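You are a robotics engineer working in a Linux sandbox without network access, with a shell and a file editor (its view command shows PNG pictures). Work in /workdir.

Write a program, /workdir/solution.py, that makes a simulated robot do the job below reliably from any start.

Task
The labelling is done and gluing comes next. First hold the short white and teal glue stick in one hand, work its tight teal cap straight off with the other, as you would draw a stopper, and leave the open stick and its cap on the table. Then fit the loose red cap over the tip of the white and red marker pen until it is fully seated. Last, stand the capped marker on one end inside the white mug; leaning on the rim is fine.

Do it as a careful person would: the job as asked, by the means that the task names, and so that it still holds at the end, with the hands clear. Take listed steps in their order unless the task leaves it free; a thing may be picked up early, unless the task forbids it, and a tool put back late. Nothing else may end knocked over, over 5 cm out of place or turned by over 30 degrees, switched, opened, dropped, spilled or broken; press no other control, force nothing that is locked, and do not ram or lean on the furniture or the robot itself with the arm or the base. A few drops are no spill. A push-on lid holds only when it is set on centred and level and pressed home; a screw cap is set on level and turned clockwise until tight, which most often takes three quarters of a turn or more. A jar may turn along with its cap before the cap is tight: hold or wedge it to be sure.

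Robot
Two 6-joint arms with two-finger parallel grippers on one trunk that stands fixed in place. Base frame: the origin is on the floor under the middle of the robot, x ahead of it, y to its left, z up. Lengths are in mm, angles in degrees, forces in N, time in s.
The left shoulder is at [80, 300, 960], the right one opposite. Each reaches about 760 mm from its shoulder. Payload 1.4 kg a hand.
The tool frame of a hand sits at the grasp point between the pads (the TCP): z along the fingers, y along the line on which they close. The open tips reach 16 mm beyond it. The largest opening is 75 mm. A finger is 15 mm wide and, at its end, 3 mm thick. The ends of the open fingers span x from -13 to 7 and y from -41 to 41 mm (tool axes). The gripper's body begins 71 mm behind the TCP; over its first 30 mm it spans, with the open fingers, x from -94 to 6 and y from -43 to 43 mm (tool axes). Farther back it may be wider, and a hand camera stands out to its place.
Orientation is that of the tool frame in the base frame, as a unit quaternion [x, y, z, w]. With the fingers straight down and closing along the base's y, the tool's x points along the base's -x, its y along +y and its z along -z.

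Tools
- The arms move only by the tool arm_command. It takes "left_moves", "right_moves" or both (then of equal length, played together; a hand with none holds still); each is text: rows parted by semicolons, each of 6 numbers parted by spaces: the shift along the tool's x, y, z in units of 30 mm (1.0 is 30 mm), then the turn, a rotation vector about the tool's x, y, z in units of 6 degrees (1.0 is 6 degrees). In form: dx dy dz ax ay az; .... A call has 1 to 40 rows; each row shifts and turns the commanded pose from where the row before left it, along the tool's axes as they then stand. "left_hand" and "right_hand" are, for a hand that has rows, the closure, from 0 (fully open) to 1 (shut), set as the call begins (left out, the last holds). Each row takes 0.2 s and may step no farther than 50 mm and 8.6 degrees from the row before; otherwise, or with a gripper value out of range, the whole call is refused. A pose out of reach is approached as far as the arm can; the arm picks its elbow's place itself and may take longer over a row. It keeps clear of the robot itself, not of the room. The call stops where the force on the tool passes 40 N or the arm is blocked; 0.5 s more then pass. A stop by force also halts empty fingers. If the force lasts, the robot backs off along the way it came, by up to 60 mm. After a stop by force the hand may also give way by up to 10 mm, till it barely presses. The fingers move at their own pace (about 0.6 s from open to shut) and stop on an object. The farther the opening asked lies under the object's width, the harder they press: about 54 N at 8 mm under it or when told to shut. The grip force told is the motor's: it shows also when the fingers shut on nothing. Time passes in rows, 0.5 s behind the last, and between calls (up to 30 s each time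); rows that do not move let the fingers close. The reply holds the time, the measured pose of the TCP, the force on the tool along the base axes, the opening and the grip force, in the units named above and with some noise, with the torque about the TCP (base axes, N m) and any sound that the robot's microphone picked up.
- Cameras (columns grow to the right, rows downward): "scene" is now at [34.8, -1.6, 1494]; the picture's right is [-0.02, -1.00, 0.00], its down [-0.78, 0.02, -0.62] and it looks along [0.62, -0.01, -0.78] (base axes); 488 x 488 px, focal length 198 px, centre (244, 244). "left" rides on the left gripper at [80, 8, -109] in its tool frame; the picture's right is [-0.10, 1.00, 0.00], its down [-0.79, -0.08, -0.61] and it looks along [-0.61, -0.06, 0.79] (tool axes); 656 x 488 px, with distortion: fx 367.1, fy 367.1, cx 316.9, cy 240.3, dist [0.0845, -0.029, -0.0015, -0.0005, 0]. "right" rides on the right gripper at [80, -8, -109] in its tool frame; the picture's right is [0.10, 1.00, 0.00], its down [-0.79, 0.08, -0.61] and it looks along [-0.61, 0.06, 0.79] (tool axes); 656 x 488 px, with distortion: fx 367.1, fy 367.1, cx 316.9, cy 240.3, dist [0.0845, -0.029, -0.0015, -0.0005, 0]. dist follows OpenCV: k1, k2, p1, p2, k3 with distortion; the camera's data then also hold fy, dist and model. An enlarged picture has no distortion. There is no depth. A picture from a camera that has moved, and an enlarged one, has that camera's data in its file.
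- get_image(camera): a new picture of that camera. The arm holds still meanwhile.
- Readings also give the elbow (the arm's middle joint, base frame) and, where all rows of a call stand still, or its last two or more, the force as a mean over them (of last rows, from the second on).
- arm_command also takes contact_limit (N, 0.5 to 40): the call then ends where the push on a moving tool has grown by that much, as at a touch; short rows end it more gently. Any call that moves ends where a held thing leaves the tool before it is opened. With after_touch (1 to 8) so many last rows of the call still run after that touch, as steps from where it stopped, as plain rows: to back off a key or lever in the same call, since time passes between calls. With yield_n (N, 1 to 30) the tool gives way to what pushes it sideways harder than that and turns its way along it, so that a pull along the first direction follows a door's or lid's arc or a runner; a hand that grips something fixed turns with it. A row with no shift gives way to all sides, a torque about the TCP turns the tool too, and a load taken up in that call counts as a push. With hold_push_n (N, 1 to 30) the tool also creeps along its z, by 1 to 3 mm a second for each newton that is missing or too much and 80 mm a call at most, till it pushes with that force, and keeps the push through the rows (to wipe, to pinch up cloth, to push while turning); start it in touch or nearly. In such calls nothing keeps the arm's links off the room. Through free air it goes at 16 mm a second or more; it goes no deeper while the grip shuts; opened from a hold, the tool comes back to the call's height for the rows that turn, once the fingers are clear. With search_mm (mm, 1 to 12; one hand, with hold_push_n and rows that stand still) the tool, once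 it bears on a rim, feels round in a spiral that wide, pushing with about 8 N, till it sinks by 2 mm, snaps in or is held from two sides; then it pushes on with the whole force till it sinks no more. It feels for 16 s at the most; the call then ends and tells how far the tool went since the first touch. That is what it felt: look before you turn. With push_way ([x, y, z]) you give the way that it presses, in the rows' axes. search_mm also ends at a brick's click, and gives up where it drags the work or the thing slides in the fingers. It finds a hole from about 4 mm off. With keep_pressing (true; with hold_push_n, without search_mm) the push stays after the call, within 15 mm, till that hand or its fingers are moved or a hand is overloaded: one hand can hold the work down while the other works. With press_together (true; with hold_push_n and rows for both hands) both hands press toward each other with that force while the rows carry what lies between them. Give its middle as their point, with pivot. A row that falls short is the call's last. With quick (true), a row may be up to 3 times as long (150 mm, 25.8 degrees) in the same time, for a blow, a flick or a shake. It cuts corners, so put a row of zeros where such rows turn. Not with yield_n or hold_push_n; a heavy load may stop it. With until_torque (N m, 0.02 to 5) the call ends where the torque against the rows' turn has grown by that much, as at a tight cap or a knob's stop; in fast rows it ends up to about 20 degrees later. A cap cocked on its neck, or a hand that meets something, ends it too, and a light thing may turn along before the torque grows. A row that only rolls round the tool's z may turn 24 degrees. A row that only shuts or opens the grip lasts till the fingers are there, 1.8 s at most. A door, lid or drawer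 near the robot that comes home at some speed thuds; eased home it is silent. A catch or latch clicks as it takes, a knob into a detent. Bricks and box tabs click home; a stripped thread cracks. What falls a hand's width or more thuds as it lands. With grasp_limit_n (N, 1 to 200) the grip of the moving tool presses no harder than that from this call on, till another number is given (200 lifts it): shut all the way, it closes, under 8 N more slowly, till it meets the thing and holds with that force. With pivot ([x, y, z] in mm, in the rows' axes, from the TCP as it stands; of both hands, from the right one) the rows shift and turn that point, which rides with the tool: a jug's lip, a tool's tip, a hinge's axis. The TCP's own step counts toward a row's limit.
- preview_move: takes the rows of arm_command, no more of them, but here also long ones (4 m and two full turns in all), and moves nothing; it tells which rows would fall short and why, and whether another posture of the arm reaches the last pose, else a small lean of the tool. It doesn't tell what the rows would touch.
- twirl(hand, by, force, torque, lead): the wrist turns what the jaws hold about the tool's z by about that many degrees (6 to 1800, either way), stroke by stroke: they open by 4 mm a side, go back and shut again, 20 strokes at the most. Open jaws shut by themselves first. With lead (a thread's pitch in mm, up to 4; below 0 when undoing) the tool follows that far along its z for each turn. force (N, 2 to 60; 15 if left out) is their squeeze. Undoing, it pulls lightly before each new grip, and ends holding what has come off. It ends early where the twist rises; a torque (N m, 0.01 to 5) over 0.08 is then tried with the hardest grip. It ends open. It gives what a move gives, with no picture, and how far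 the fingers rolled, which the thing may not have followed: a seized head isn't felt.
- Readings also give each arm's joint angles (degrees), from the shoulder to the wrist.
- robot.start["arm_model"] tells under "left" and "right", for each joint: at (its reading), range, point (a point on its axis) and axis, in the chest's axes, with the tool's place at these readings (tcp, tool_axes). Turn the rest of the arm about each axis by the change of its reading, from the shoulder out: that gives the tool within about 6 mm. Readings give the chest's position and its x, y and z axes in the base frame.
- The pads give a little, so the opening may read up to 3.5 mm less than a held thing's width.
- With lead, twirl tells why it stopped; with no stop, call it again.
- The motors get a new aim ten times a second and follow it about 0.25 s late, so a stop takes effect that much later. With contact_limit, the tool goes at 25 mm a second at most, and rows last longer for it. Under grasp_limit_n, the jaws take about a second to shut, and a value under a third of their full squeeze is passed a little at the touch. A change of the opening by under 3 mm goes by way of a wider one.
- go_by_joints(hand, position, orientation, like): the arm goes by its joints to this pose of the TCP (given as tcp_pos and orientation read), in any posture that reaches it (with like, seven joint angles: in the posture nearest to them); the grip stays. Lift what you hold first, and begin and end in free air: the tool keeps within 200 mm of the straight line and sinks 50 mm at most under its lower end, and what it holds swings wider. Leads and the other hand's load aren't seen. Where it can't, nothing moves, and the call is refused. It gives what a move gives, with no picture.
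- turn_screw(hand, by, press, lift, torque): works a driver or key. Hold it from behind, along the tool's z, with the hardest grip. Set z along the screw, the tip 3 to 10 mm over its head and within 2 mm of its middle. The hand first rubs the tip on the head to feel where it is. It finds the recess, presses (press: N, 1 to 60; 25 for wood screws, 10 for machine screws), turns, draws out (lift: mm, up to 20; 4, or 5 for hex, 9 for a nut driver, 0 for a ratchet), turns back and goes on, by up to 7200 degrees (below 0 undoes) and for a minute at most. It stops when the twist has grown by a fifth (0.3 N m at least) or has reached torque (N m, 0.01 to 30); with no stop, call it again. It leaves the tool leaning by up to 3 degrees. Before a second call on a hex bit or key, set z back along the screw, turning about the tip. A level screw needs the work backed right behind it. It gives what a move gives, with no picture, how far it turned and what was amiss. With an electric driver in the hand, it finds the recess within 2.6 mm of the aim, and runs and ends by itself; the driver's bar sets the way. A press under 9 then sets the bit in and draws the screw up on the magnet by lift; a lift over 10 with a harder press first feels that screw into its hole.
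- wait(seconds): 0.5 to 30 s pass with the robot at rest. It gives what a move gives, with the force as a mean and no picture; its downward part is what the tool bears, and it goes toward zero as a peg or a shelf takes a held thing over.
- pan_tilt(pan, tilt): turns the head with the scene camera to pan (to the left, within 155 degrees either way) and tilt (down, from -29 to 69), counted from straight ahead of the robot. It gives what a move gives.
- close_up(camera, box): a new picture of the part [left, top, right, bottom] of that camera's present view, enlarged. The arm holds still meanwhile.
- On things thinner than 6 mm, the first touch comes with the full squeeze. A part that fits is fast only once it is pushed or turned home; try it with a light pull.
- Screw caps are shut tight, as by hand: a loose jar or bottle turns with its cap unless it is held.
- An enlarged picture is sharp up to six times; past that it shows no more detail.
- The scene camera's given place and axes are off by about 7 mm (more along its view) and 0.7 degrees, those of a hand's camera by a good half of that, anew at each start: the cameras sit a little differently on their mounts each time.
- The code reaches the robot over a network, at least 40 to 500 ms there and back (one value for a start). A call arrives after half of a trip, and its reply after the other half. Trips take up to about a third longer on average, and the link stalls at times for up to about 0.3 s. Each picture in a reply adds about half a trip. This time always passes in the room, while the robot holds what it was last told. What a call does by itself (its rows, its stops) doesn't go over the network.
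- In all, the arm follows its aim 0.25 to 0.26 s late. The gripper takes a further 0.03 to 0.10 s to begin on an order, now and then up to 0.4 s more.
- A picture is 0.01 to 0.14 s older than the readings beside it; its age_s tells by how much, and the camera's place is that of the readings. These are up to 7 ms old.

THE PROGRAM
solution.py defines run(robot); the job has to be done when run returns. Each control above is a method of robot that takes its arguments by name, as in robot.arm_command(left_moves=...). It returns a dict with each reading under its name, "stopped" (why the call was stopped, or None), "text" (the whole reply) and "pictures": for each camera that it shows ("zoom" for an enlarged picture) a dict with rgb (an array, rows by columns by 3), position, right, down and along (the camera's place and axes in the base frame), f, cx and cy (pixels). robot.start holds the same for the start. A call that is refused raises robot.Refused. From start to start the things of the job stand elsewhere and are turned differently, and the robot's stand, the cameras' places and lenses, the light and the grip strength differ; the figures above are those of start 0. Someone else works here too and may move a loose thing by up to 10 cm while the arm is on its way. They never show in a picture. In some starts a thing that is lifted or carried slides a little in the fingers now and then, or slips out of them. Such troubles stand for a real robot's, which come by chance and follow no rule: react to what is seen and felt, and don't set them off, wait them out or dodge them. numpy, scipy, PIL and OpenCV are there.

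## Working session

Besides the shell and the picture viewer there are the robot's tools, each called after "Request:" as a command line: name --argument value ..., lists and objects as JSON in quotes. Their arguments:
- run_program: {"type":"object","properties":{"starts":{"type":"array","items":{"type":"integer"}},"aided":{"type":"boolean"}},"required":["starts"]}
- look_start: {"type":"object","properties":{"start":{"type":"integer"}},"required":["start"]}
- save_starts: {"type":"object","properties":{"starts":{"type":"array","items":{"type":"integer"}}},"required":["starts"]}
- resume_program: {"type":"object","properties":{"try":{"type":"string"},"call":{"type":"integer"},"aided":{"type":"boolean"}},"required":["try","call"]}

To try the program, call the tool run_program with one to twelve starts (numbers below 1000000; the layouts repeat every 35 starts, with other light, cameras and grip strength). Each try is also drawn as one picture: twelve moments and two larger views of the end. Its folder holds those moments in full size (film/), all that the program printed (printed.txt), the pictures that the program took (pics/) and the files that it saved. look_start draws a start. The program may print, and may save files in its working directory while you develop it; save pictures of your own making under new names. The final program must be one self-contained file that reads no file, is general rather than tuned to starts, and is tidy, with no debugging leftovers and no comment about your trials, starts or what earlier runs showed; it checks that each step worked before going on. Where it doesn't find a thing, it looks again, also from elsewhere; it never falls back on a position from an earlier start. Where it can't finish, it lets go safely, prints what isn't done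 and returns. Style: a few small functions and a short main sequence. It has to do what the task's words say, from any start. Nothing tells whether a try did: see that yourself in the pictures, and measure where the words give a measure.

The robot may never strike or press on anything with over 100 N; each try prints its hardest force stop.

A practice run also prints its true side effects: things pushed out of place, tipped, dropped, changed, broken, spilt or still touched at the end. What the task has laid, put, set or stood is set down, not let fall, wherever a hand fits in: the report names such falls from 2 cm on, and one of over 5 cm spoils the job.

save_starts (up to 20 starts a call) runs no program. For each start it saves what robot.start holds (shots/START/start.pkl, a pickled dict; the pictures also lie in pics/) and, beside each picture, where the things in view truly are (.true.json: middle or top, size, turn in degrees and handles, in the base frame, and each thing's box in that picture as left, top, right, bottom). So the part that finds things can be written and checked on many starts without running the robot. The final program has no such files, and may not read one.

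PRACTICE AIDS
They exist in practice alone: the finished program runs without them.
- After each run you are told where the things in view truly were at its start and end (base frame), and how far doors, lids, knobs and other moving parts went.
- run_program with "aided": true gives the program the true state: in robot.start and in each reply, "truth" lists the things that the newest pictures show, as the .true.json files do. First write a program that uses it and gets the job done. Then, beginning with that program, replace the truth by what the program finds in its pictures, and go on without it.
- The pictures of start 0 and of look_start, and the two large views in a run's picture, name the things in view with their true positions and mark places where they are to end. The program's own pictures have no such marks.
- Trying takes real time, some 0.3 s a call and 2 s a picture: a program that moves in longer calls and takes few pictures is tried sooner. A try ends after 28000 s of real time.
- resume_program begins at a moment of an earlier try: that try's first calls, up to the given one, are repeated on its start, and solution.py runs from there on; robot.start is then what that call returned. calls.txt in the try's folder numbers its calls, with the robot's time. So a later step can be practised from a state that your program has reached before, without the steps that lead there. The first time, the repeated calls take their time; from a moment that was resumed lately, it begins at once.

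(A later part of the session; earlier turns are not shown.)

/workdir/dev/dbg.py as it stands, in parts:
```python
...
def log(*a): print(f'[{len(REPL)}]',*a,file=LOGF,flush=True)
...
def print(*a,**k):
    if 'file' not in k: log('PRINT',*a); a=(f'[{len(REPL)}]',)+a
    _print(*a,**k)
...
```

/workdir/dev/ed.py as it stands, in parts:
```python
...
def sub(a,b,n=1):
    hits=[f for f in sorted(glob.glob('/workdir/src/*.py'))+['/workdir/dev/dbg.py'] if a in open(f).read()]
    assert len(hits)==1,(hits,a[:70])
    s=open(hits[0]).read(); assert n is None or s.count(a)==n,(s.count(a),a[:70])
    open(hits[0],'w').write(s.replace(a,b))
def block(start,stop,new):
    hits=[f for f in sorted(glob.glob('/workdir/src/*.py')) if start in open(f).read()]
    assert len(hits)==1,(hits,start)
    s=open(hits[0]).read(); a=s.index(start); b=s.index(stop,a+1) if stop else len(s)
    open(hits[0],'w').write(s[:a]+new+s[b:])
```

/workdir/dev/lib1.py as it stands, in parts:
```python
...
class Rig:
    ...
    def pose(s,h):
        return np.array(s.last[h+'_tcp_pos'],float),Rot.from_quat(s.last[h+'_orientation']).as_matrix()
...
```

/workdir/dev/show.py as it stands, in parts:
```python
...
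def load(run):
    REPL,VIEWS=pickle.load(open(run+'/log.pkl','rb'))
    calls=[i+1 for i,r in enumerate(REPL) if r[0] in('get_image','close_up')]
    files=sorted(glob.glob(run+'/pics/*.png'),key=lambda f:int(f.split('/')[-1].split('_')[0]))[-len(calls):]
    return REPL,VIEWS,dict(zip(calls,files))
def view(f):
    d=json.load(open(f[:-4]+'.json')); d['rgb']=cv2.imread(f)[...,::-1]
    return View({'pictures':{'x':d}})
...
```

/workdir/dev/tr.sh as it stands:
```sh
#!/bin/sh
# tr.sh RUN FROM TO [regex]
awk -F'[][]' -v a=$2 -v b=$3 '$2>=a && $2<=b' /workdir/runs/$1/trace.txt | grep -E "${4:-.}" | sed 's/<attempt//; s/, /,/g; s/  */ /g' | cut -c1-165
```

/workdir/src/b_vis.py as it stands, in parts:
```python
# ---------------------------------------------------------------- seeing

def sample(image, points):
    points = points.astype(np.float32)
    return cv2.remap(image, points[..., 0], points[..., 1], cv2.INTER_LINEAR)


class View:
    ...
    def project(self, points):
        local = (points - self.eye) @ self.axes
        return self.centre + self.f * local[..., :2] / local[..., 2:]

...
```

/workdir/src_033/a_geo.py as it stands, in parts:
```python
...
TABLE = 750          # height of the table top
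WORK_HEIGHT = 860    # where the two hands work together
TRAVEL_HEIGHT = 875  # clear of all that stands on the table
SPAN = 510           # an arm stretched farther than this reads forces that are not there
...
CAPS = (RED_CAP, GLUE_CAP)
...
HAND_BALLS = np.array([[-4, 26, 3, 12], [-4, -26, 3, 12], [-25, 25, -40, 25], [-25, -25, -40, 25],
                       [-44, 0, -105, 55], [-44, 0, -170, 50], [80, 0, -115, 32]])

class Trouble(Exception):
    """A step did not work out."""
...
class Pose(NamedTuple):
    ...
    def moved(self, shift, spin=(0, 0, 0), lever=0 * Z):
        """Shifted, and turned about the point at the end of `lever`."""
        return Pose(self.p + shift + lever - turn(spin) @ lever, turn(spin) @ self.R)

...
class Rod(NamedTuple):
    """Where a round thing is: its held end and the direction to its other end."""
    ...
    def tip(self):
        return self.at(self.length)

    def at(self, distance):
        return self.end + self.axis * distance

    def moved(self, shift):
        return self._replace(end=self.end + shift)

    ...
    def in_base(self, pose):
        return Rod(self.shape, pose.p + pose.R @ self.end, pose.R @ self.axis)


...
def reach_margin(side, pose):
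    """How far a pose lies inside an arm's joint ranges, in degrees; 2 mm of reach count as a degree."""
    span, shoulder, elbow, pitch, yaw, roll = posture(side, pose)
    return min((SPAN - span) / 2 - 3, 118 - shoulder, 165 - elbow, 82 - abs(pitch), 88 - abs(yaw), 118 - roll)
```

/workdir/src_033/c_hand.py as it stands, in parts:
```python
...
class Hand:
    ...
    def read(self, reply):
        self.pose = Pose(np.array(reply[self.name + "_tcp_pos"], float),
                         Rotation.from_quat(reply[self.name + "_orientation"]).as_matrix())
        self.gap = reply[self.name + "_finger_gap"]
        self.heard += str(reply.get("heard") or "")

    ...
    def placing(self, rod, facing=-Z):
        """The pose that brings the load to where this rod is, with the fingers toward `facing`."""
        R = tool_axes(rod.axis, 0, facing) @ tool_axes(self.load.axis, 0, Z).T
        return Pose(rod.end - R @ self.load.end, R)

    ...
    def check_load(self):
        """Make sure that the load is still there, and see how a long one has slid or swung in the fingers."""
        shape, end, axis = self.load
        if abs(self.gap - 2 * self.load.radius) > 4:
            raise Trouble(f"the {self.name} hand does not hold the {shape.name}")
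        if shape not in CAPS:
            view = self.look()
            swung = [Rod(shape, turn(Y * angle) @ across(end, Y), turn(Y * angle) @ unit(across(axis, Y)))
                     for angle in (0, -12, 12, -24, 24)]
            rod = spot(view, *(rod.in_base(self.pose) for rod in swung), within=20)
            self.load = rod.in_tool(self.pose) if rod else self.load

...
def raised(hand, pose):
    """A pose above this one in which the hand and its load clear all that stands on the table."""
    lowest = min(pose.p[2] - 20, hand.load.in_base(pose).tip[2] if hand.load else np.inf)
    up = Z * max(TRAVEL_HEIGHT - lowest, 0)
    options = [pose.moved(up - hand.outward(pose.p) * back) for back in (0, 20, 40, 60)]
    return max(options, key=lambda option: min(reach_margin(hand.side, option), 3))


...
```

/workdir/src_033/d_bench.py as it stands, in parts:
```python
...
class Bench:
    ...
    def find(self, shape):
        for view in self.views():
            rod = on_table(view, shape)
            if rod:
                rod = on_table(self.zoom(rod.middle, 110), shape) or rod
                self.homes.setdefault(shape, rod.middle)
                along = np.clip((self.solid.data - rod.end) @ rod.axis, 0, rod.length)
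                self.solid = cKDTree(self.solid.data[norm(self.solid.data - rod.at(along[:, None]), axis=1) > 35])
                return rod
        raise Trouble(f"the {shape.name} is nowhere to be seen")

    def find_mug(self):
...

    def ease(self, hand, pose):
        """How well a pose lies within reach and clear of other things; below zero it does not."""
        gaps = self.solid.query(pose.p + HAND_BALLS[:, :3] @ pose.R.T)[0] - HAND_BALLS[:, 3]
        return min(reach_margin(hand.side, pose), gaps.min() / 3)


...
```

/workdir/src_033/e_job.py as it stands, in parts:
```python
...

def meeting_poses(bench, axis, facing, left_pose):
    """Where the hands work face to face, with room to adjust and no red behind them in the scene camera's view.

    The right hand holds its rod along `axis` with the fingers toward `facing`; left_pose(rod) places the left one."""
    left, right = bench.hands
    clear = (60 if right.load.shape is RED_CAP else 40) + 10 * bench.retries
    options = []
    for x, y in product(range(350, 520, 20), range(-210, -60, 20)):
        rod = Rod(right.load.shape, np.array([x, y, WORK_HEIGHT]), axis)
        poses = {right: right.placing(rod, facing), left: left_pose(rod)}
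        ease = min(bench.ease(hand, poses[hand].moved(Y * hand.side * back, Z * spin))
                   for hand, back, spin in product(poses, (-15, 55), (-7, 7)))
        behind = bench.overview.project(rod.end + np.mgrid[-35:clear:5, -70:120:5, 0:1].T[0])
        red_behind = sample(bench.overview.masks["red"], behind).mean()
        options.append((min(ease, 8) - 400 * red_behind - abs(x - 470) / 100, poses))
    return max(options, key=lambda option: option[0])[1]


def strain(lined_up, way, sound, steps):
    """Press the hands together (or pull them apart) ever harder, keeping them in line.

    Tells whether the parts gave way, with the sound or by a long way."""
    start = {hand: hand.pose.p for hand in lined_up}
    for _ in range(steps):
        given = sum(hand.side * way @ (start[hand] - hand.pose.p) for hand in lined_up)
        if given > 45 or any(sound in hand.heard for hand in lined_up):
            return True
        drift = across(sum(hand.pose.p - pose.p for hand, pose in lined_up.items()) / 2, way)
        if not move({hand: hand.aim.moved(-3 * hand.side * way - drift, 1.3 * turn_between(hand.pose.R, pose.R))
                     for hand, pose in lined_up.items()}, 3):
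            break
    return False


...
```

View /workdir/v/m.png

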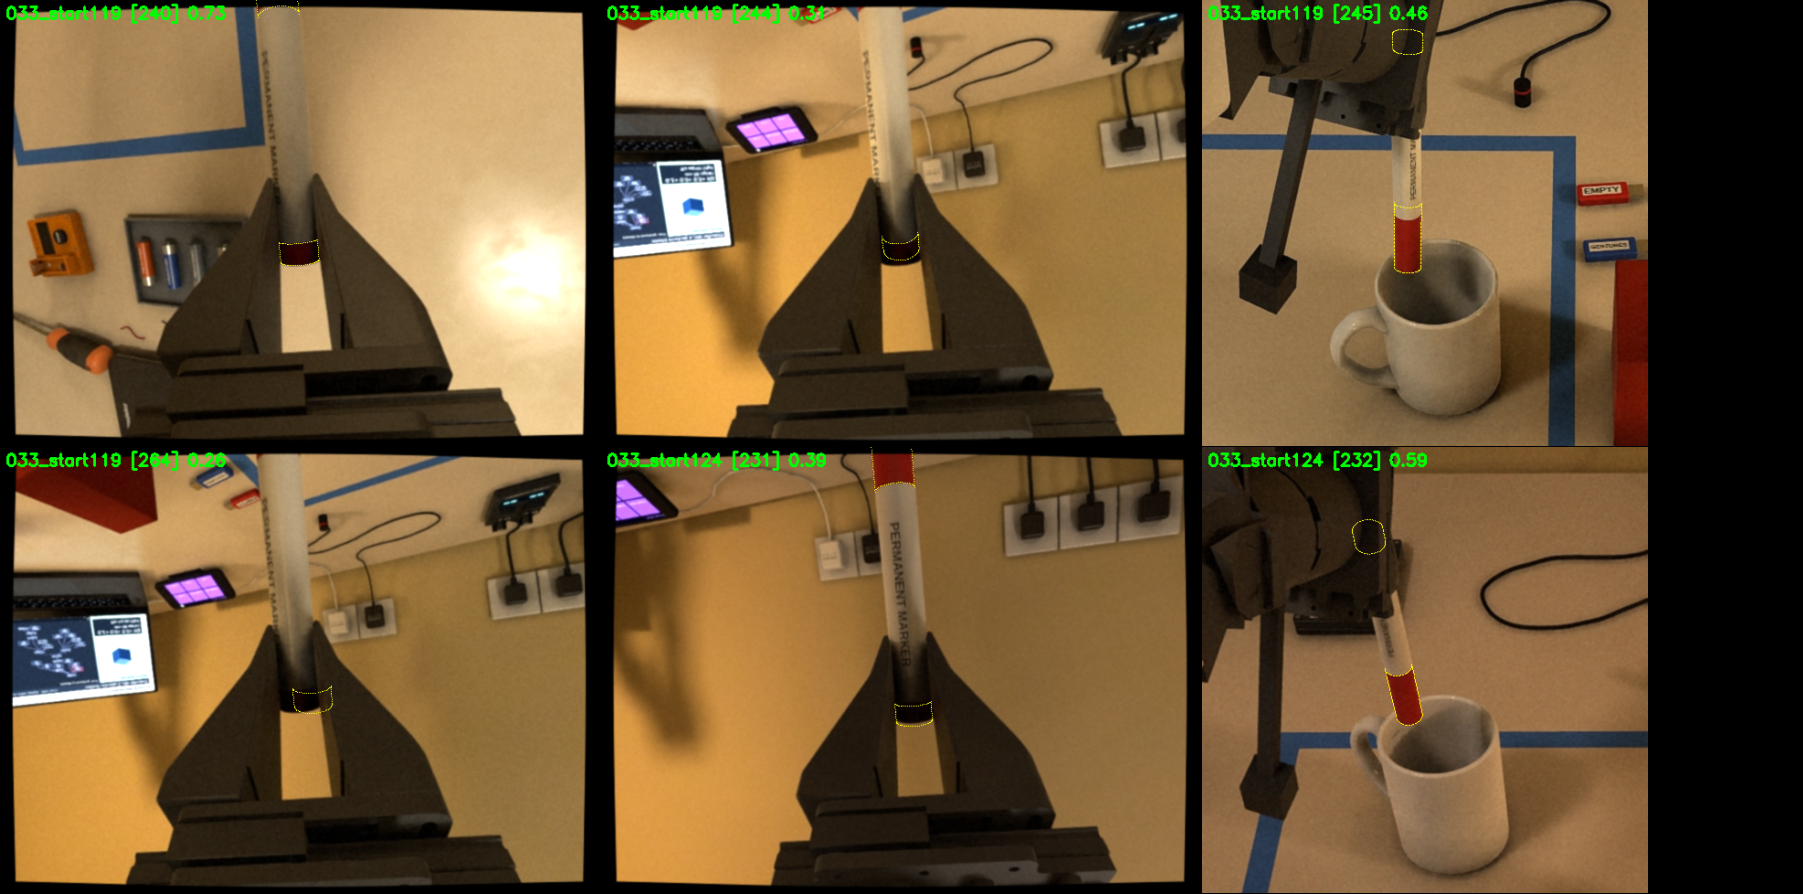

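```bash
cd /workdir && cat runs/033_start115/printed.txt; dev/tr.sh 033_start115 0 999 'MUG_RIM|PRINT' | awk '{printf "%s ", $0; if (NR%3==0) print ""}'; echo; cat runs/033_start125/printed.txt; dev/tr.sh 033_start125 0 999 'MEET|PRINT|STRAIN|LOAD' | cut -c1-140; python - <<'EOF'
import re,glob,collections,numpy as np
d=collections.defaultdict(list)
for f in glob.glob('runs/0[23][039]_*/trace.txt'):
    if f[5:8] not in('029','030','033'): continue
    L=open(f).read().splitlines()
    for a,b in zip(L,L[1:]):
        m=re.search(r'fit (.*) share ([\d.]+)',a)
        if m and 'LOAD' in b: d[m[1]].append(float(m[2]))
for k,v in d.items(): print(k,len(v),np.percentile(v,[0,2,10,50,90]).round(2))
EOF
```

```text
[131] Trouble: the red cap is not where it was
[286] Done.
[14] MUG_RIM [730.3 138.9 845. ] [75] MUG_RIM [730.3 138.9 845. ] [99] MUG_RIM [730.3 138.9 845. ] 
[120] MUG_RIM [730.3 138.9 845. ] [131] PRINT Trouble: the red cap is not where it was [141] MUG_RIM [746.2 67.6 845. ] 
[164] MUG_RIM [746.2 67.6 845. ] [253] MUG_RIM [746.2 68.3 845. ] [260] MUG_RIM [746.1 67.5 845. ] 
[279] MUG_RIM None [285] MUG_RIM [746.2 69. 845. ] [286] PRINT Done. 

[417] Done.
[33] LOAD right glue stick [-15.54 0.14 1.95] [ 0.85 -0.01 0.53] gap 20.0 held mid [ 381.83 -144.33 762.38]
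[36] LOAD right glue stick [-15.01 -0.08 0.8 ] [ 0.84 -0. 0.54] gap 20.0 held mid [ 371.03 -144.55 807.75]
[36] MEETING_POSES [array([471.99,-79.07,870.13]),array([464.65,-28.13,872.42])]
[41] LOAD right glue stick [-15.04 0.12 0.86] [ 0.84 -0.01 0.54] gap 20.0 held mid [471.78 -47.67 870.66]
[59] LOAD left glue stick [49.83 -0.26 36.37] [-0.87 0. -0.49] gap 19.8 held mid [474.28 -49.94 872.65]
[70] STRAIN True
[75] LOAD left open glue stick [-25.77 -0.23 -8.95] [0.83 0.01 0.56] gap 19.8 held mid [442.52 375.82 914.59]
[79] LOAD left open glue stick [-26.19 2.9 -7.67] [ 0.86 -0.05 0.52] gap 19.8 held mid [542.19 23.07 796.45]
[96] LOAD right glue cap [-15.04 0.12 0.86] [ 0.84 -0.01 0.54] gap 20.0 held mid [ 443.08 -389.52 907.82]
[98] LOAD right glue cap [-15.04 0.12 0.86] [ 0.84 -0.01 0.54] gap 20.0 held mid [ 361.66 -160.98 790.56]
[132] LOAD right red cap [-7.36 0. -8.17] [0.67 0. 0.74] gap 16.1 held mid [455.73 0.61 782. ]
[133] LOAD right red cap [-7.36 0. -8.17] [0.67 0. 0.74] gap 15.9 held mid [452.99 -2.06 828.11]
[157] LOAD left marker [-26.03 -0.09 -5.46] [0.86 0. 0.5 ] gap 15.6 held mid [378.48 0.53 760.85]
[160] LOAD left marker [-27.33 -0.3 -3.52] [0.88 0.01 0.47] gap 15.6 held mid [372.84 3.42 807.82]
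[160] MEETING_POSES [array([470. ,-79. ,859.94]),array([461.89, 43.24,865.48])]
[165] LOAD left marker [-27.5 -0.24 -3.25] [0.88 0. 0.47] gap 15.6 held mid [469.81 61.46 864.72]
[165] LOAD right red cap [-7.36 0. -8.17] [0.67 0. 0.74] gap 15.9 held mid [ 470.18 -125.5 861.52]
[369] STRAIN True
[381] LOAD left capped marker [-26.63 -0.27 -4.58] [0.87 0. 0.49] gap 15.6 held mid [444.07 341.46 912.78]
[385] LOAD left capped marker [-28.1 -0.31 -2.26] [0.89 0.01 0.45] gap 15.6 held mid [671.06 -40.57 959.49]
[417] PRINT Done.
glue stick 142 [0.39 0.51 0.55 0.76 0.86]
open glue stick 66 [0.55 0.58 0.64 0.74 0.82]
marker 112 [0.49 0.56 0.63 0.78 0.9 ]
capped marker 64 [0.25 0.27 0.38 0.74 0.92]
```

```bash
cd /workdir && export PYTHONPATH=$PYTHONPATH:dev && dev/tr.sh 033_start115 120 150 'mv r|fit|PRINT|EXTRA' | cut -c1-150; python dev/show.py runs/033_start115 120 126 131 141 2>&1 | tail -1
```

```text
[120] fit red cap share 0.99 OK end [576.6 37.34 791.11] axis [0.009,-0.001,-1.0]
[121] fit red cap share 1.00 OK end [574.08 36.98 793.91] axis [-0.003,-0.006,-1.0]
[122] mv r travel<take<fetch at [469.2,-186.5,899.1] lead [-0.7,-0.7,-4.1] [-0.5,0.4,0.4] F [-6.6,-1.6,0.1] gap 45.1 marg 6
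[123] mv r travel<take<fetch at [574.1,36.2,902.4] lead [-0.0,0.8,-7.4] [-0.7,0.4,-0.1] F [4.6,3.3,1.4] gap 45.1 marg 8
[124] mv r travel<take<fetch at [576.0,37.9,869.8] lead [-1.9,-0.9,-11.9] [-0.9,0.8,-0.1] F [0.9,0.0,2.3] gap 45.1 marg 13
[126] fit red cap share 0.33 OK end [579.66 47.13 764.23] axis [-0.01,-0.013,-1.0]
[127] mv r nudge<settle<close_in at [576.7,43.6,781.8] lead [1.0,2.5,-5.4] [-0.3,-0.2,-0.4] F [-6.6,-5.6,1.1] gap 45.1 marg 12
[128] mv r nudge<settle<close_in at [579.9,47.7,785.6] lead [0.6,1.9,-2.7] [-0.1,0.1,-0.5] F [-6.8,-4.7,1.6] gap 45.1 marg 12
[129] mv r nudge<settle<close_in at [580.1,47.7,785.9] lead [0.1,1.2,-0.4] [0.0,0.3,-0.6] F [-2.1,-1.9,0.1] gap 45.1 marg 12
[131] fit red cap share 1.00 OK end [563.95 34.61 785. ] axis [0.023,0.015,-1.0]
[131] PRINT Trouble: the red cap is not where it was
[133] mv r recover<works at [580.3,47.9,786.6] lead [-0.2,-0.1,-0.6] [0.0,0.0,0.0] F [-7.2,-5.5,1.0] gap 45.1 marg 13
[138] mv r travel<park<survey at [562.5,34.8,883.0] lead [1.7,1.7,12.0] [0.7,-1.0,-0.1] F [5.5,3.6,-1.3] gap 45.1 marg 13
[139] mv r travel<park<survey at [464.2,-186.5,903.0] lead [-0.6,-1.0,4.5] [-0.1,0.2,-0.1] F [4.3,1.2,0.0] gap 45.1 marg 4
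[140] mv r travel<park<survey at [440.1,-389.0,914.3] lead [-0.1,-1.0,5.7] [0.1,-0.7,-0.7] F [4.0,-2.7,-0.6] gap 45.1 marg 33
[141] fit red cap share 0.99 OK end [576.6 37.32 791.09] axis [0.009,-0.001,-1.0]
[142] fit red cap share 0.99 OK end [574.07 36.95 793.94] axis [-0.003,-0.005,-1.0]
[143] mv r travel<take<fetch at [467.4,-186.5,898.1] lead [1.1,-0.7,-3.1] [-0.5,0.4,0.5] F [-7.0,-2.0,-1.0] gap 45.1 marg 6
[144] mv r travel<take<fetch at [571.3,35.8,898.3] lead [2.8,1.1,-3.3] [-0.3,-0.1,0.0] F [-5.9,-3.8,-0.1] gap 45.1 marg 8
[145] mv r travel<take<fetch at [574.6,37.9,867.0] lead [-0.5,-1.0,-9.1] [-0.7,0.6,-0.1] F [0.2,0.4,2.7] gap 45.1 marg 13
[147] fit red cap share 0.52 OK end [563.97 33.9 781.55] axis [-0.006,-0.003,-1.0]
[148] mv r nudge<settle<close_in at [565.0,33.9,805.3] lead [-1.5,-0.9,-8.6] [-0.8,0.9,-0.0] F [-1.6,-1.2,1.5] gap 45.1 marg 21
[150] fit red cap share 0.99 OK end [562.29 34.68 783.9 ] axis [0.007,0.001,-1.0]
```

View /workdir/v/m.png

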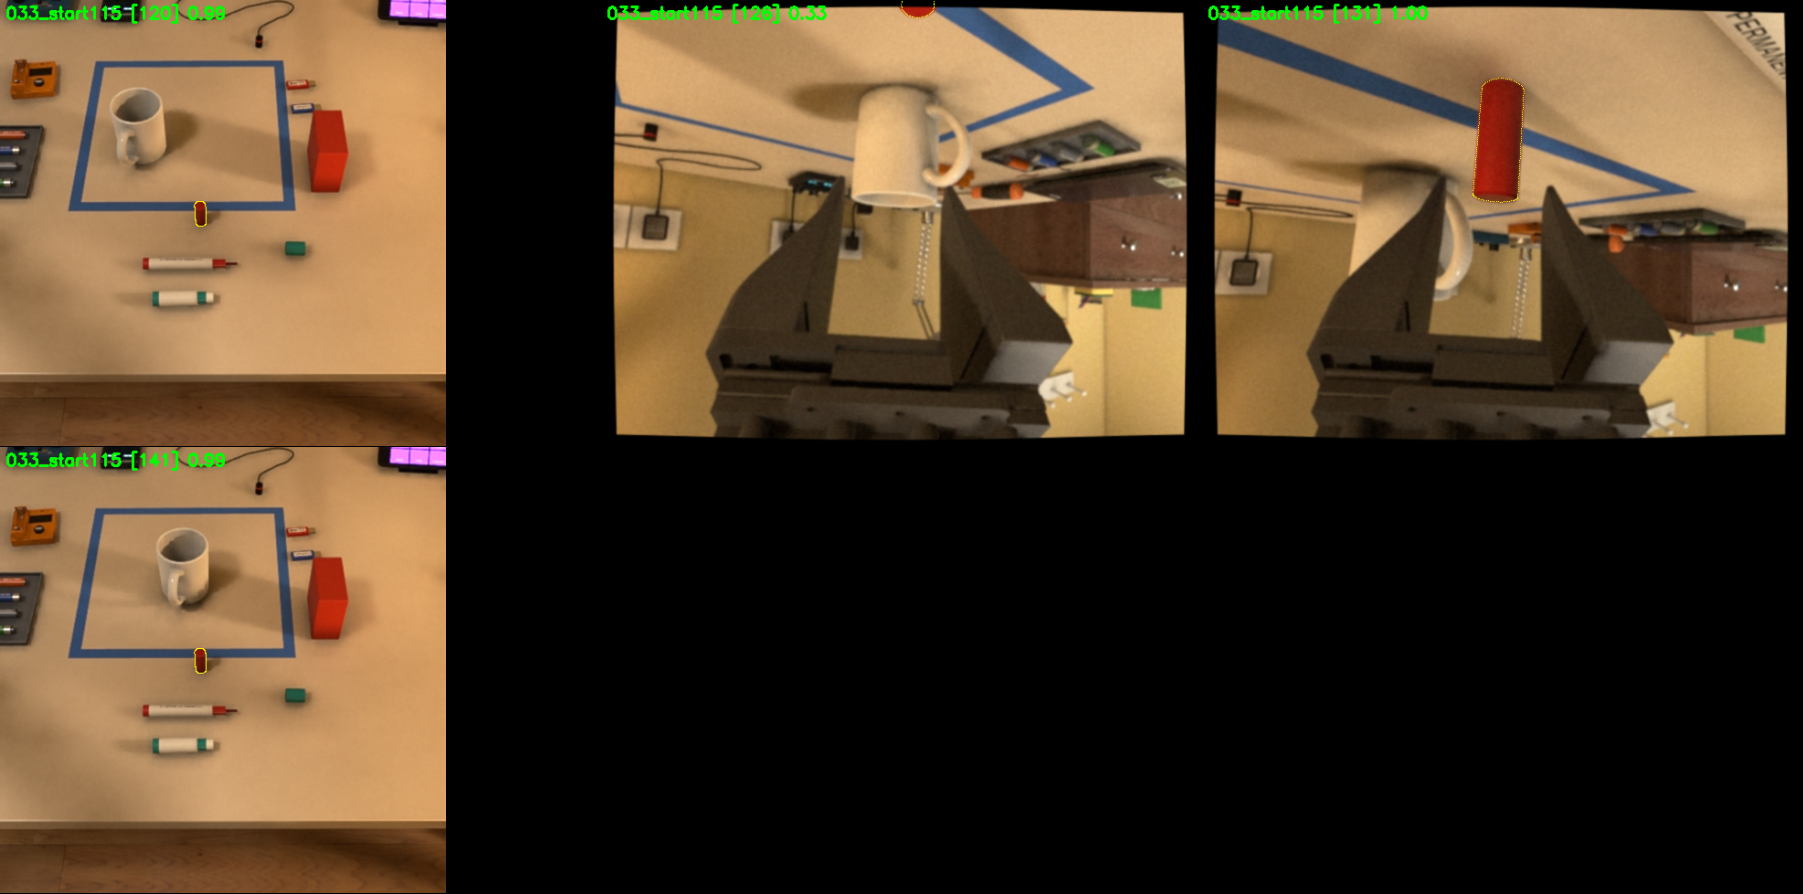

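```bash
cd /workdir && export PYTHONPATH=$PYTHONPATH:dev && dev/tr.sh 033_start125 36 76 'mv r|EXTRA' | cut -c1-130 | sed -n '1,4p;11,20p'; dev/tr.sh 033_start125 160 370 'MISFIT' ; python - <<'EOF'
import pickle
R,_=pickle.load(open('runs/033_start125/log.pkl','rb'))
print([i+1 for i,r in enumerate(R) if r[0]=='close_up'])
EOF
```

```text
[37] mv r travel<open_glue<works at [371.3,-176.9,890.3] lead [3.2,-2.0,4.7] [-0.7,-0.7,0.2] F [0.8,0.0,-2.0] gap 20.0 marg 29
[38] mv r travel<open_glue<works at [471.8,-81.6,894.5] lead [0.2,2.5,0.5] [0.6,0.8,-0.3] F [-4.6,-0.8,-0.6] gap 20.0 marg 16
[39] mv r travel<open_glue<works at [474.0,-80.3,875.2] lead [-2.0,1.2,-5.1] [0.5,1.0,-0.2] F [-1.0,-1.5,1.4] gap 20.0 marg 16
[60] mv r strain<open_glue<works at [473.6,-81.2,874.1] lead [-1.6,-0.8,-4.4] [0.4,0.7,-0.0] F [0.4,0.7,1.1] gap 20.0 marg 17
[67] mv r strain<open_glue<works at [472.9,-82.5,875.6] lead [5.6,-20.3,-8.8] [-3.6,-2.1,0.1] F [2.3,7.4,0.5] gap 20.0 marg 19
[68] mv r strain<open_glue<works at [473.1,-82.3,875.5] lead [6.5,-23.2,-10.4] [-4.3,-2.3,-0.0] F [2.6,7.0,1.1] gap 20.0 marg 20
[69] mv r strain<open_glue<works at [472.9,-82.5,875.5] lead [7.6,-25.8,-12.1] [-4.9,-2.4,-0.2] F [2.2,8.0,1.1] gap 20.0 marg 19
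[70] EXTRA {'heard': 'pop'}
[70] mv r strain<open_glue<works at [481.4,-109.3,862.8] lead [0.0,-1.8,-1.0] [-0.6,-0.5,0.4] F [1.6,0.6,0.0] gap 20.0 marg 19
[71] mv r travel<park<survey at [479.2,-109.7,890.4] lead [2.2,-1.4,4.6] [-0.5,-1.3,0.1] F [-0.8,0.2,-2.2] gap 20.0 marg 18
[72] mv r travel<park<survey at [439.9,-390.0,915.5] lead [0.1,0.0,4.5] [0.1,-0.8,0.0] F [1.4,-2.0,-0.7] gap 20.0 marg 33
[169] MISFIT off [-2.44 0.16 11.74] spin [10.06 0.04 1.14] gap 58.4
[188] MISFIT off [-4.6 0.42 -9.74] spin [-1.17 0.55 -8.05] gap 22.4
[201] MISFIT off [-0.94 -0.13 1.47] spin [ 1.43 0.4 -6.32] gap 21.9
[213] MISFIT off [-0.01 0.07 -0.9 ] spin [-1.52 0.48 -7.59] gap 1.9
[226] MISFIT off [-1.54 -0.12 0.39] spin [ 0.16 0.47 -7.26] gap 1.4
[230] MISFIT off [ 2.47 -0.43 4.57] spin [ 4.08 -0.59 4.96] gap -0.1
[248] MISFIT off [ 0.09 0.09 -0.59] spin [-5.78 0.62 -9.76] gap -3.1
[256] MISFIT off [-0.17 -0.01 0.02] spin [ 0.31 0.36 -6.93] gap -1.6
[274] MISFIT off [-2.76 -0.3 1.91] spin [ 1. 0.42 -7.38] gap 0.9
[289] MISFIT off [-2.38 -0.06 -1.97] spin [ 0.57 0.47 -7.48] gap 0.4
[307] MISFIT off [-3.02 -0.17 -0.48] spin [-0.01 0.41 -7.12] gap 1.9
[325] MISFIT off [-2.52 -0.21 0.84] spin [-0.61 0.37 -7.22] gap -0.6
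[343] MISFIT off [-2.15 -0.31 2.94] spin [ 0.18 0.43 -7.04] gap 0.9
[354] MISFIT off [-1.54 -0.1 0.03] spin [-0.4 0.4 -7.27] gap 0.9
[358] MISFIT off [0. 0. 0.] spin [0. 0. 0.] gap -12.6
[14, 15, 73, 96, 114, 115, 137, 138, 169, 188, 201, 213, 226, 230, 248, 256, 274, 289, 307, 325, 343, 354, 358, 373, 379, 386, 410, 416, 417]
```

```bash
cd /workdir && export PYTHONPATH=$PYTHONPATH:dev && python dev/show.py runs/033_start125 14 73 137 169 226 230 354 379
```

```text
(no output)
```

View /workdir/v/m.png

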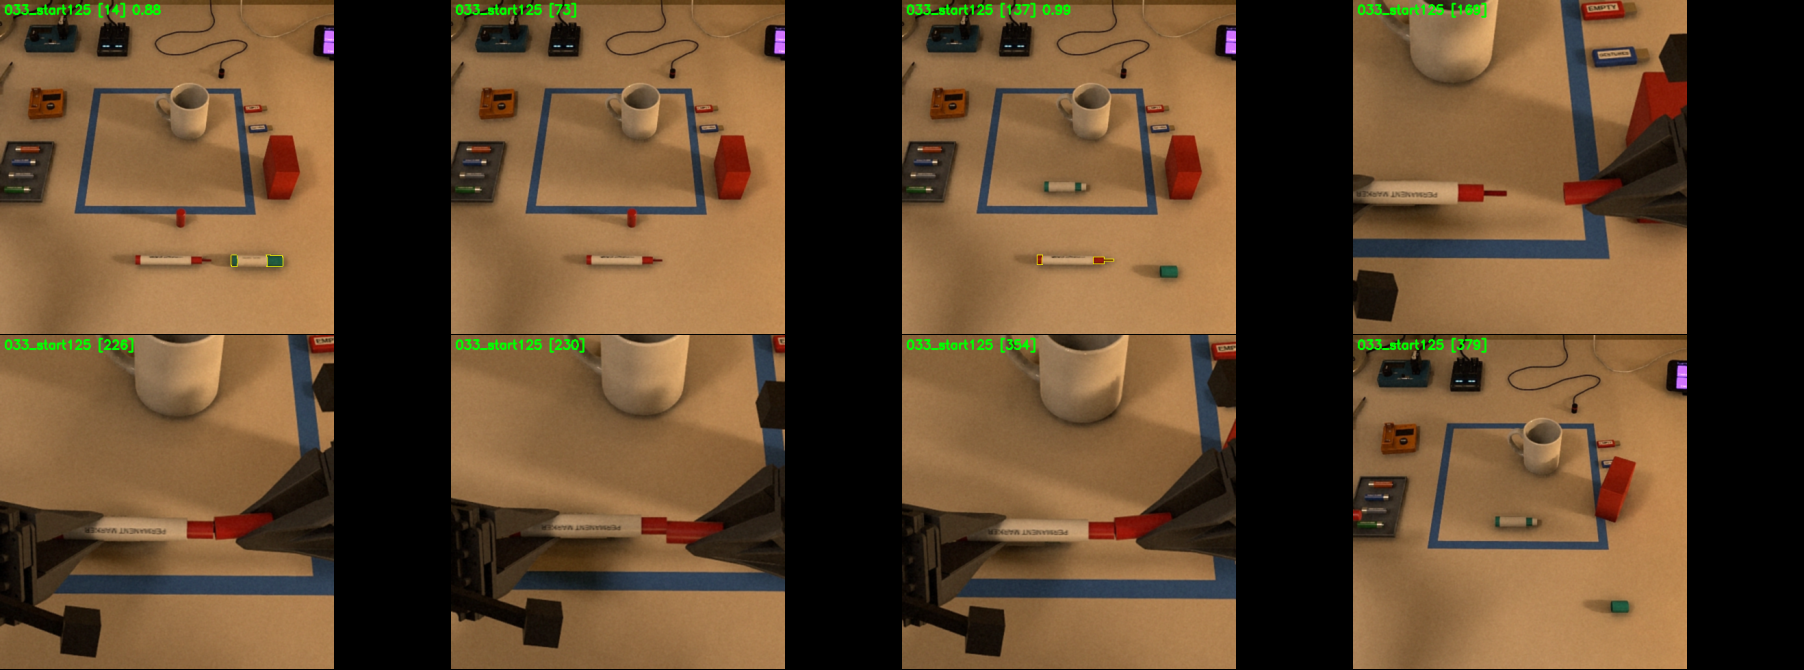

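```bash
cd /workdir && export PYTHONPATH=$PYTHONPATH:dev && cat dev/ed.py && cat dev/p2.py
```

```text
import glob
def sub(a,b,n=1):
    hits=[f for f in sorted(glob.glob('/workdir/src/*.py'))+['/workdir/dev/dbg.py'] if a in open(f).read()]
    assert len(hits)==1,(hits,a[:70])
    s=open(hits[0]).read(); assert n is None or s.count(a)==n,(s.count(a),a[:70])
    open(hits[0],'w').write(s.replace(a,b))
def block(start,stop,new):
    hits=[f for f in sorted(glob.glob('/workdir/src/*.py')) if start in open(f).read()]
    assert len(hits)==1,(hits,start)
    s=open(hits[0]).read(); a=s.index(start); b=s.index(stop,a+1) if stop else len(s)
    open(hits[0],'w').write(s[:a]+new+s[b:])
"""offline planning on the first overview of each run"""
import pickle,json,time,glob,sys
from show import load,view as _view
for f in sorted(glob.glob(sys.argv[1]+'/*.py')): exec(open(f).read())
I=lambda v:np.round(v).astype(int).tolist()
seen=set()
for run in sorted(glob.glob('runs/02[1239]_*')+glob.glob('runs/03*')):
    REPL,VIEWS,F=load(run); ks=[k for k in F if REPL[k-1][0]=='close_up']
    key=tuple((np.round((VIEWS[0][4][:2]+[20,35])/50)).astype(int))
    if key in seen or len(REPL)<200: continue
    seen.add(key); v=_view(F[ks[0]])
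    b=Bench.__new__(Bench); b.park=lambda:0; b.zoom=lambda *a:v; b.homes={}; b.retries=int(sys.argv[2])
    L,R=Hand.__new__(Hand),Hand.__new__(Hand); L.side,R.side=1,-1; b.hands=b.left,b.right=L,R; L.load=None
    rod=b.find(GLUE); e,_,g=easiest(b,[R],rod,working_grasps); R.load=rod.in_tool(g); out=[run[14:],I(rod.middle[:2])]
    gap=lambda q:round((b.solid.query(q.p + HAND_BALLS[:, :3] @ q.R.T)[0] - HAND_BALLS[:, 3]).min())
    p=meeting_poses(b,turn(X*8)@Y,RIGHT_FACING,lambda g:end_grasp(Rod(OPEN_GLUE,g.at(88),-g.axis),LEFT_FACING))
    out+=['|',I(p[R].p),[round(reach_margin(h.side,q)) for h,q in p.items()],'gap',gap(p[R]),'pre',round(b.ease(L,p[L].moved(-LEFT_FACING*75))),round(b.ease(L,p[L].moved(Y*120-LEFT_FACING*75)))]
    for h,sh in ((R,RED_CAP),(L,MARKER)):
        rod=b.find(sh); e,_,g=easiest(b,[h],rod,working_grasps); h.load=rod.in_tool(g); out+=['|','%.0f'%e]
    p=meeting_poses(b,Y,-Z,lambda cap: L.placing(Rod(MARKER, cap.tip+Y*NECK, -Y), LEFT_FACING)); out+=[I(p[R].p),[round(reach_margin(h.side,q)) for h,q in p.items()],'gap',gap(p[R])]
    print(*out)
```

```bash
cd /workdir && export PYTHONPATH=$PYTHONPATH:dev && python - <<'EOF'
from ed import *
sub("""WORK_HEIGHT = 860    # where the two hands work together
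TRAVEL_HEIGHT = 875  # clear of all that stands on the table""",
"""CLEAR = 900          # height at which the hands travel and work together, clear of what stands on the table""")
sub("np.array([x, y, WORK_HEIGHT])","np.array([x, y, CLEAR])")
sub("""    lowest = min(pose.p[2] - 20, hand.load.in_base(pose).tip[2] if hand.load else np.inf)
    up = Z * max(TRAVEL_HEIGHT - lowest, 0)
""","""    lowest = pose.p[2]
    if hand.load and hand.load.shape not in CAPS:
        lowest = min(lowest, hand.load.in_base(pose).tip[2])
    up = Z * max(CLEAR - lowest, 0)
""")
sub("""                       [-44, 0, -105, 55], [-44, 0, -170, 50], [80, 0, -115, 32]])""",
"""                       [-78, 27, -87, 26], [-78, -27, -87, 26], [-44, 0, -105, 55], [-44, 0, -170, 50],
                       [80, 0, -115, 32]])""")
sub("""                along = np.clip((self.solid.data - rod.end) @ rod.axis, 0, rod.length)
                self.solid = cKDTree(self.solid.data[norm(self.solid.data - rod.at(along[:, None]), axis=1) > 35])
                return rod
        raise Trouble(f"the {shape.name} is nowhere to be seen")
""","""                self.strike_out(rod)
                return rod
        raise Trouble(f"the {shape.name} is nowhere to be seen")

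    def strike_out(self, rod):
        \"\"\"Take a thing that is about to be picked up off the maps.\"\"\"
        along = np.clip((self.solid.data - rod.end) @ rod.axis, 0, rod.length)
        self.solid = cKDTree(self.solid.data[norm(self.solid.data - rod.at(along[:, None]), axis=1) > 35])
        ends = self.overview.project(np.array([rod.end, rod.tip]))
        cv2.line(self.overview.masks[rod.shape.colour], *ends.astype(int).tolist(), color=0, thickness=24)
""")
sub("""for rod in swung), within=20)""","""for rod in swung), within=20, least=0.5)""")
EOF
for h in 860 900; do sed -i "s/^CLEAR = [0-9]*/CLEAR = $h/" src/a_geo.py; echo == $h; python dev/p2.py src 0; done
```

```text
== 860
0 [430, -152] | [451, -140, 868] [20, 9] gap 67 pre 5 14 | 4 | 4 [430, -119, 860] [21, 10] gap 86
24 [387, -43] | [411, -100, 868] [18, 9] gap 70 pre 4 7 | 4 | 4 [390, -119, 860] [20, 7] gap 97
7 [538, -90] | [471, -100, 868] [20, 13] gap 139 pre 9 18 | -7 | 4 [510, -119, 860] [23, 13] gap 116
9 [478, 7] | [471, -100, 868] [20, 13] gap 106 pre 9 18 | -10 | 4 [450, -119, 860] [22, 11] gap 131
11 [385, -101] | [411, -100, 868] [18, 9] gap 65 pre 4 7 | 4 | 4 [390, -119, 860] [20, 7] gap 87
29 [473, -188] | [451, -160, 868] [18, 8] gap 103 pre 4 13 | 4 | 4 [450, -159, 860] [30, 15] gap 106
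100 [472, -139] | [471, -120, 868] [19, 12] gap 86 pre 8 18 | 4 | 4 [450, -119, 860] [21, 11] gap 110
101 [438, -2] | [451, -100, 868] [19, 12] gap 88 pre 8 14 | 4 | 4 [430, -119, 860] [21, 10] gap 112
103 [431, -42] | [451, -100, 868] [19, 12] gap 71 pre 8 14 | 4 | 4 [430, -119, 860] [21, 10] gap 99
104 [437, -83] | [451, -100, 868] [19, 12] gap 78 pre 8 14 | 4 | 4 [430, -99, 860] [18, 11] gap 100
106 [388, -145] | [491, -60, 868] [14, 17] gap 13 pre 14 19 | 4 | 4 [390, -139, 860] [25, 13] gap 87
108 [480, -98] | [471, -100, 868] [20, 13] gap 99 pre 9 18 | 4 | 4 [470, -119, 860] [22, 11] gap 102
123 [487, -48] | [471, -100, 868] [20, 13] gap 106 pre 9 18 | 2 | 4 [470, -119, 860] [21, 11] gap 114
== 900
0 [430, -152] | [411, -140, 908] [19, 7] gap 121 pre 2 11 | 4 | 4 [390, -119, 900] [20, 7] gap 134
24 [387, -43] | [391, -80, 908] [13, 9] gap 102 pre 4 8 | 4 | 4 [370, -119, 900] [20, 6] gap 125
7 [538, -90] | [431, -120, 908] [18, 9] gap 192 pre 5 15 | -7 | 4 [470, -119, 900] [22, 11] gap 165
9 [478, 7] | [451, -80, 908] [16, 13] gap 131 pre 9 17 | -10 | 4 [430, -119, 900] [22, 10] gap 157
11 [385, -101] | [371, -100, 908] [17, 6] gap 119 pre 0 7 | 4 | 4 [350, -99, 900] [13, 6] gap 137
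29 [473, -188] | [431, -160, 908] [14, 7] gap 136 pre 2 11 | 4 | 4 [430, -139, 900] [25, 15] gap 131
100 [472, -139] | [431, -120, 908] [18, 9] gap 138 pre 5 15 | 4 | 4 [430, -119, 900] [21, 10] gap 138
101 [438, -2] | [411, -100, 908] [18, 9] gap 136 pre 4 13 | 4 | 4 [470, -179, 900] [27, 8] gap 124
103 [431, -42] | [411, -100, 908] [18, 9] gap 123 pre 4 13 | 4 | 4 [390, -99, 900] [15, 9] gap 142
104 [437, -83] | [431, -100, 908] [19, 11] gap 113 pre 6 16 | 4 | 4 [410, -99, 900] [17, 10] gap 131
106 [388, -145] | [471, -60, 908] [13, 16] gap 54 pre 12 20 | 4 | 4 [350, -139, 900] [25, 10] gap 137
108 [480, -98] | [451, -80, 908] [16, 13] gap 130 pre 9 17 | 4 | 4 [430, -119, 900] [21, 10] gap 152
123 [487, -48] | [451, -80, 908] [16, 13] gap 138 pre 9 17 | 2 | 4 [430, -119, 900] [21, 10] gap 162
```

```bash
cd /workdir && export PYTHONPATH=$PYTHONPATH:dev && python - <<'EOF'
from ed import *
sub("""CLEAR = 900          # height at which the hands travel and work together, clear of what stands on the table""",
"""WORK_HEIGHT = 860    # where the two hands work together
TRAVEL_HEIGHT = 900  # clear of all that stands on the table""")
sub("np.array([x, y, CLEAR])","np.array([x, y, WORK_HEIGHT])")
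sub("max(CLEAR - lowest, 0)","max(TRAVEL_HEIGHT - lowest, 0)")
block("    def ease(self, hand, pose):","\n\n# -------",'''    def clearance(self, pose):
        """How far a hand in this pose stays from what stands on the table."""
        return (self.solid.query(pose.p + HAND_BALLS[:, :3] @ pose.R.T)[0] - HAND_BALLS[:, 3]).min()

    def ease(self, hand, pose):
        """How well a pose lies within reach and clear of other things; below zero it does not."""
        return min(reach_margin(hand.side, pose), self.clearance(pose) / 3)
''')
block("def meeting_poses","def strain",'''def meeting_poses(bench, axis, facing, left_pose):
    """Where the hands work face to face, with room to adjust and nothing of the work's colour behind it in the view.

    The right hand holds its rod along `axis` with the fingers toward `facing`; left_pose(rod) places the left one."""
    left, right = bench.hands
    shape, window = right.load.shape, np.mgrid[-35:60 + 10 * bench.retries:5, -70:120:5, 0:1].T[0]
    options = []
    for x, y in product(range(350, 520, 20), range(-210, -60, 20)):
        rod = Rod(shape, np.array([x, y, WORK_HEIGHT]), axis)
        poses = {right: right.placing(rod, facing), left: left_pose(rod)}
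        nearby = [(hand.side, poses[hand].moved(Y * hand.side * back, Z * spin))
                  for hand, back, spin in product(poses, (-15, 55), (-7, 7))]
        ease = min(min(reach_margin(side, pose), (bench.clearance(pose) - 40) / 3, 8) for side, pose in nearby)
        behind = sample(bench.overview.masks[shape.colour], bench.overview.project(rod.end + window)).mean()
        options.append((ease - 400 * behind - abs(x - 470) / 100, poses))
    return max(options, key=lambda option: option[0])[1]


''')
EOF
for r in 0 2; do python dev/p2.py src $r; done
```

```text
0 [430, -152] | [451, -80, 868] [16, 13] gap 63 pre 9 12 | 4 | 4 [430, -119, 860] [21, 10] gap 86
24 [387, -43] | [431, -120, 868] [22, 9] gap 58 pre 5 13 | 4 | 4 [390, -119, 860] [20, 7] gap 97
7 [538, -90] | [471, -100, 868] [20, 13] gap 139 pre 9 18 | -7 | 4 [510, -119, 860] [23, 13] gap 116
9 [478, 7] | [471, -100, 868] [20, 13] gap 106 pre 9 18 | -10 | 4 [450, -119, 860] [22, 11] gap 131
11 [385, -101] | [411, -100, 868] [18, 9] gap 65 pre 4 7 | 4 | 4 [390, -119, 860] [20, 7] gap 87
29 [473, -188] | [471, -100, 868] [20, 13] gap 69 pre 9 18 | 4 | 4 [450, -159, 860] [30, 15] gap 106
100 [472, -139] | [471, -100, 868] [20, 13] gap 83 pre 9 18 | 4 | 4 [450, -119, 860] [21, 11] gap 110
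101 [438, -2] | [471, -100, 868] [20, 13] gap 68 pre 9 18 | 4 | 4 [430, -119, 860] [21, 10] gap 112
103 [431, -42] | [451, -100, 868] [19, 12] gap 71 pre 8 14 | 4 | 4 [430, -119, 860] [21, 10] gap 99
104 [437, -83] | [451, -100, 868] [19, 12] gap 78 pre 8 14 | 4 | 4 [430, -99, 860] [18, 11] gap 100
106 [388, -145] | [411, -100, 868] [18, 9] gap 61 pre 4 7 | 4 | 4 [390, -139, 860] [25, 13] gap 87
108 [480, -98] | [471, -100, 868] [20, 13] gap 99 pre 9 18 | 4 | 4 [470, -119, 860] [22, 11] gap 102
123 [487, -48] | [471, -100, 868] [20, 13] gap 106 pre 9 18 | 2 | 4 [470, -119, 860] [21, 11] gap 114
0 [430, -152] | [451, -80, 868] [16, 13] gap 63 pre 9 12 | 4 | 4 [410, -119, 860] [21, 9] gap 105
24 [387, -43] | [431, -120, 868] [22, 9] gap 58 pre 5 13 | 4 | 4 [370, -119, 860] [20, 6] gap 116
7 [538, -90] | [471, -100, 868] [20, 13] gap 139 pre 9 18 | -7 | 4 [490, -119, 860] [23, 12] gap 136
9 [478, 7] | [471, -100, 868] [20, 13] gap 106 pre 9 18 | -10 | 4 [430, -119, 860] [22, 10] gap 149
11 [385, -101] | [411, -100, 868] [18, 9] gap 65 pre 4 7 | 4 | 4 [370, -119, 860] [19, 6] gap 106
29 [473, -188] | [471, -100, 868] [20, 13] gap 69 pre 9 18 | 4 | 4 [430, -139, 860] [25, 15] gap 123
100 [472, -139] | [471, -100, 868] [20, 13] gap 83 pre 9 18 | 4 | 4 [430, -119, 860] [21, 10] gap 129
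101 [438, -2] | [471, -100, 868] [20, 13] gap 68 pre 9 18 | 4 | 4 [410, -119, 860] [20, 9] gap 131
103 [431, -42] | [451, -100, 868] [19, 12] gap 71 pre 8 14 | 4 | 4 [410, -119, 860] [21, 9] gap 118
104 [437, -83] | [451, -100, 868] [19, 12] gap 78 pre 8 14 | 4 | 4 [410, -99, 860] [17, 10] gap 120
106 [388, -145] | [411, -100, 868] [18, 9] gap 61 pre 4 7 | 4 | 4 [370, -139, 860] [25, 12] gap 106
108 [480, -98] | [471, -100, 868] [20, 13] gap 99 pre 9 18 | 4 | 4 [450, -119, 860] [21, 11] gap 122
123 [487, -48] | [471, -100, 868] [20, 13] gap 106 pre 9 18 | 2 | 4 [450, -119, 860] [21, 11] gap 133
```

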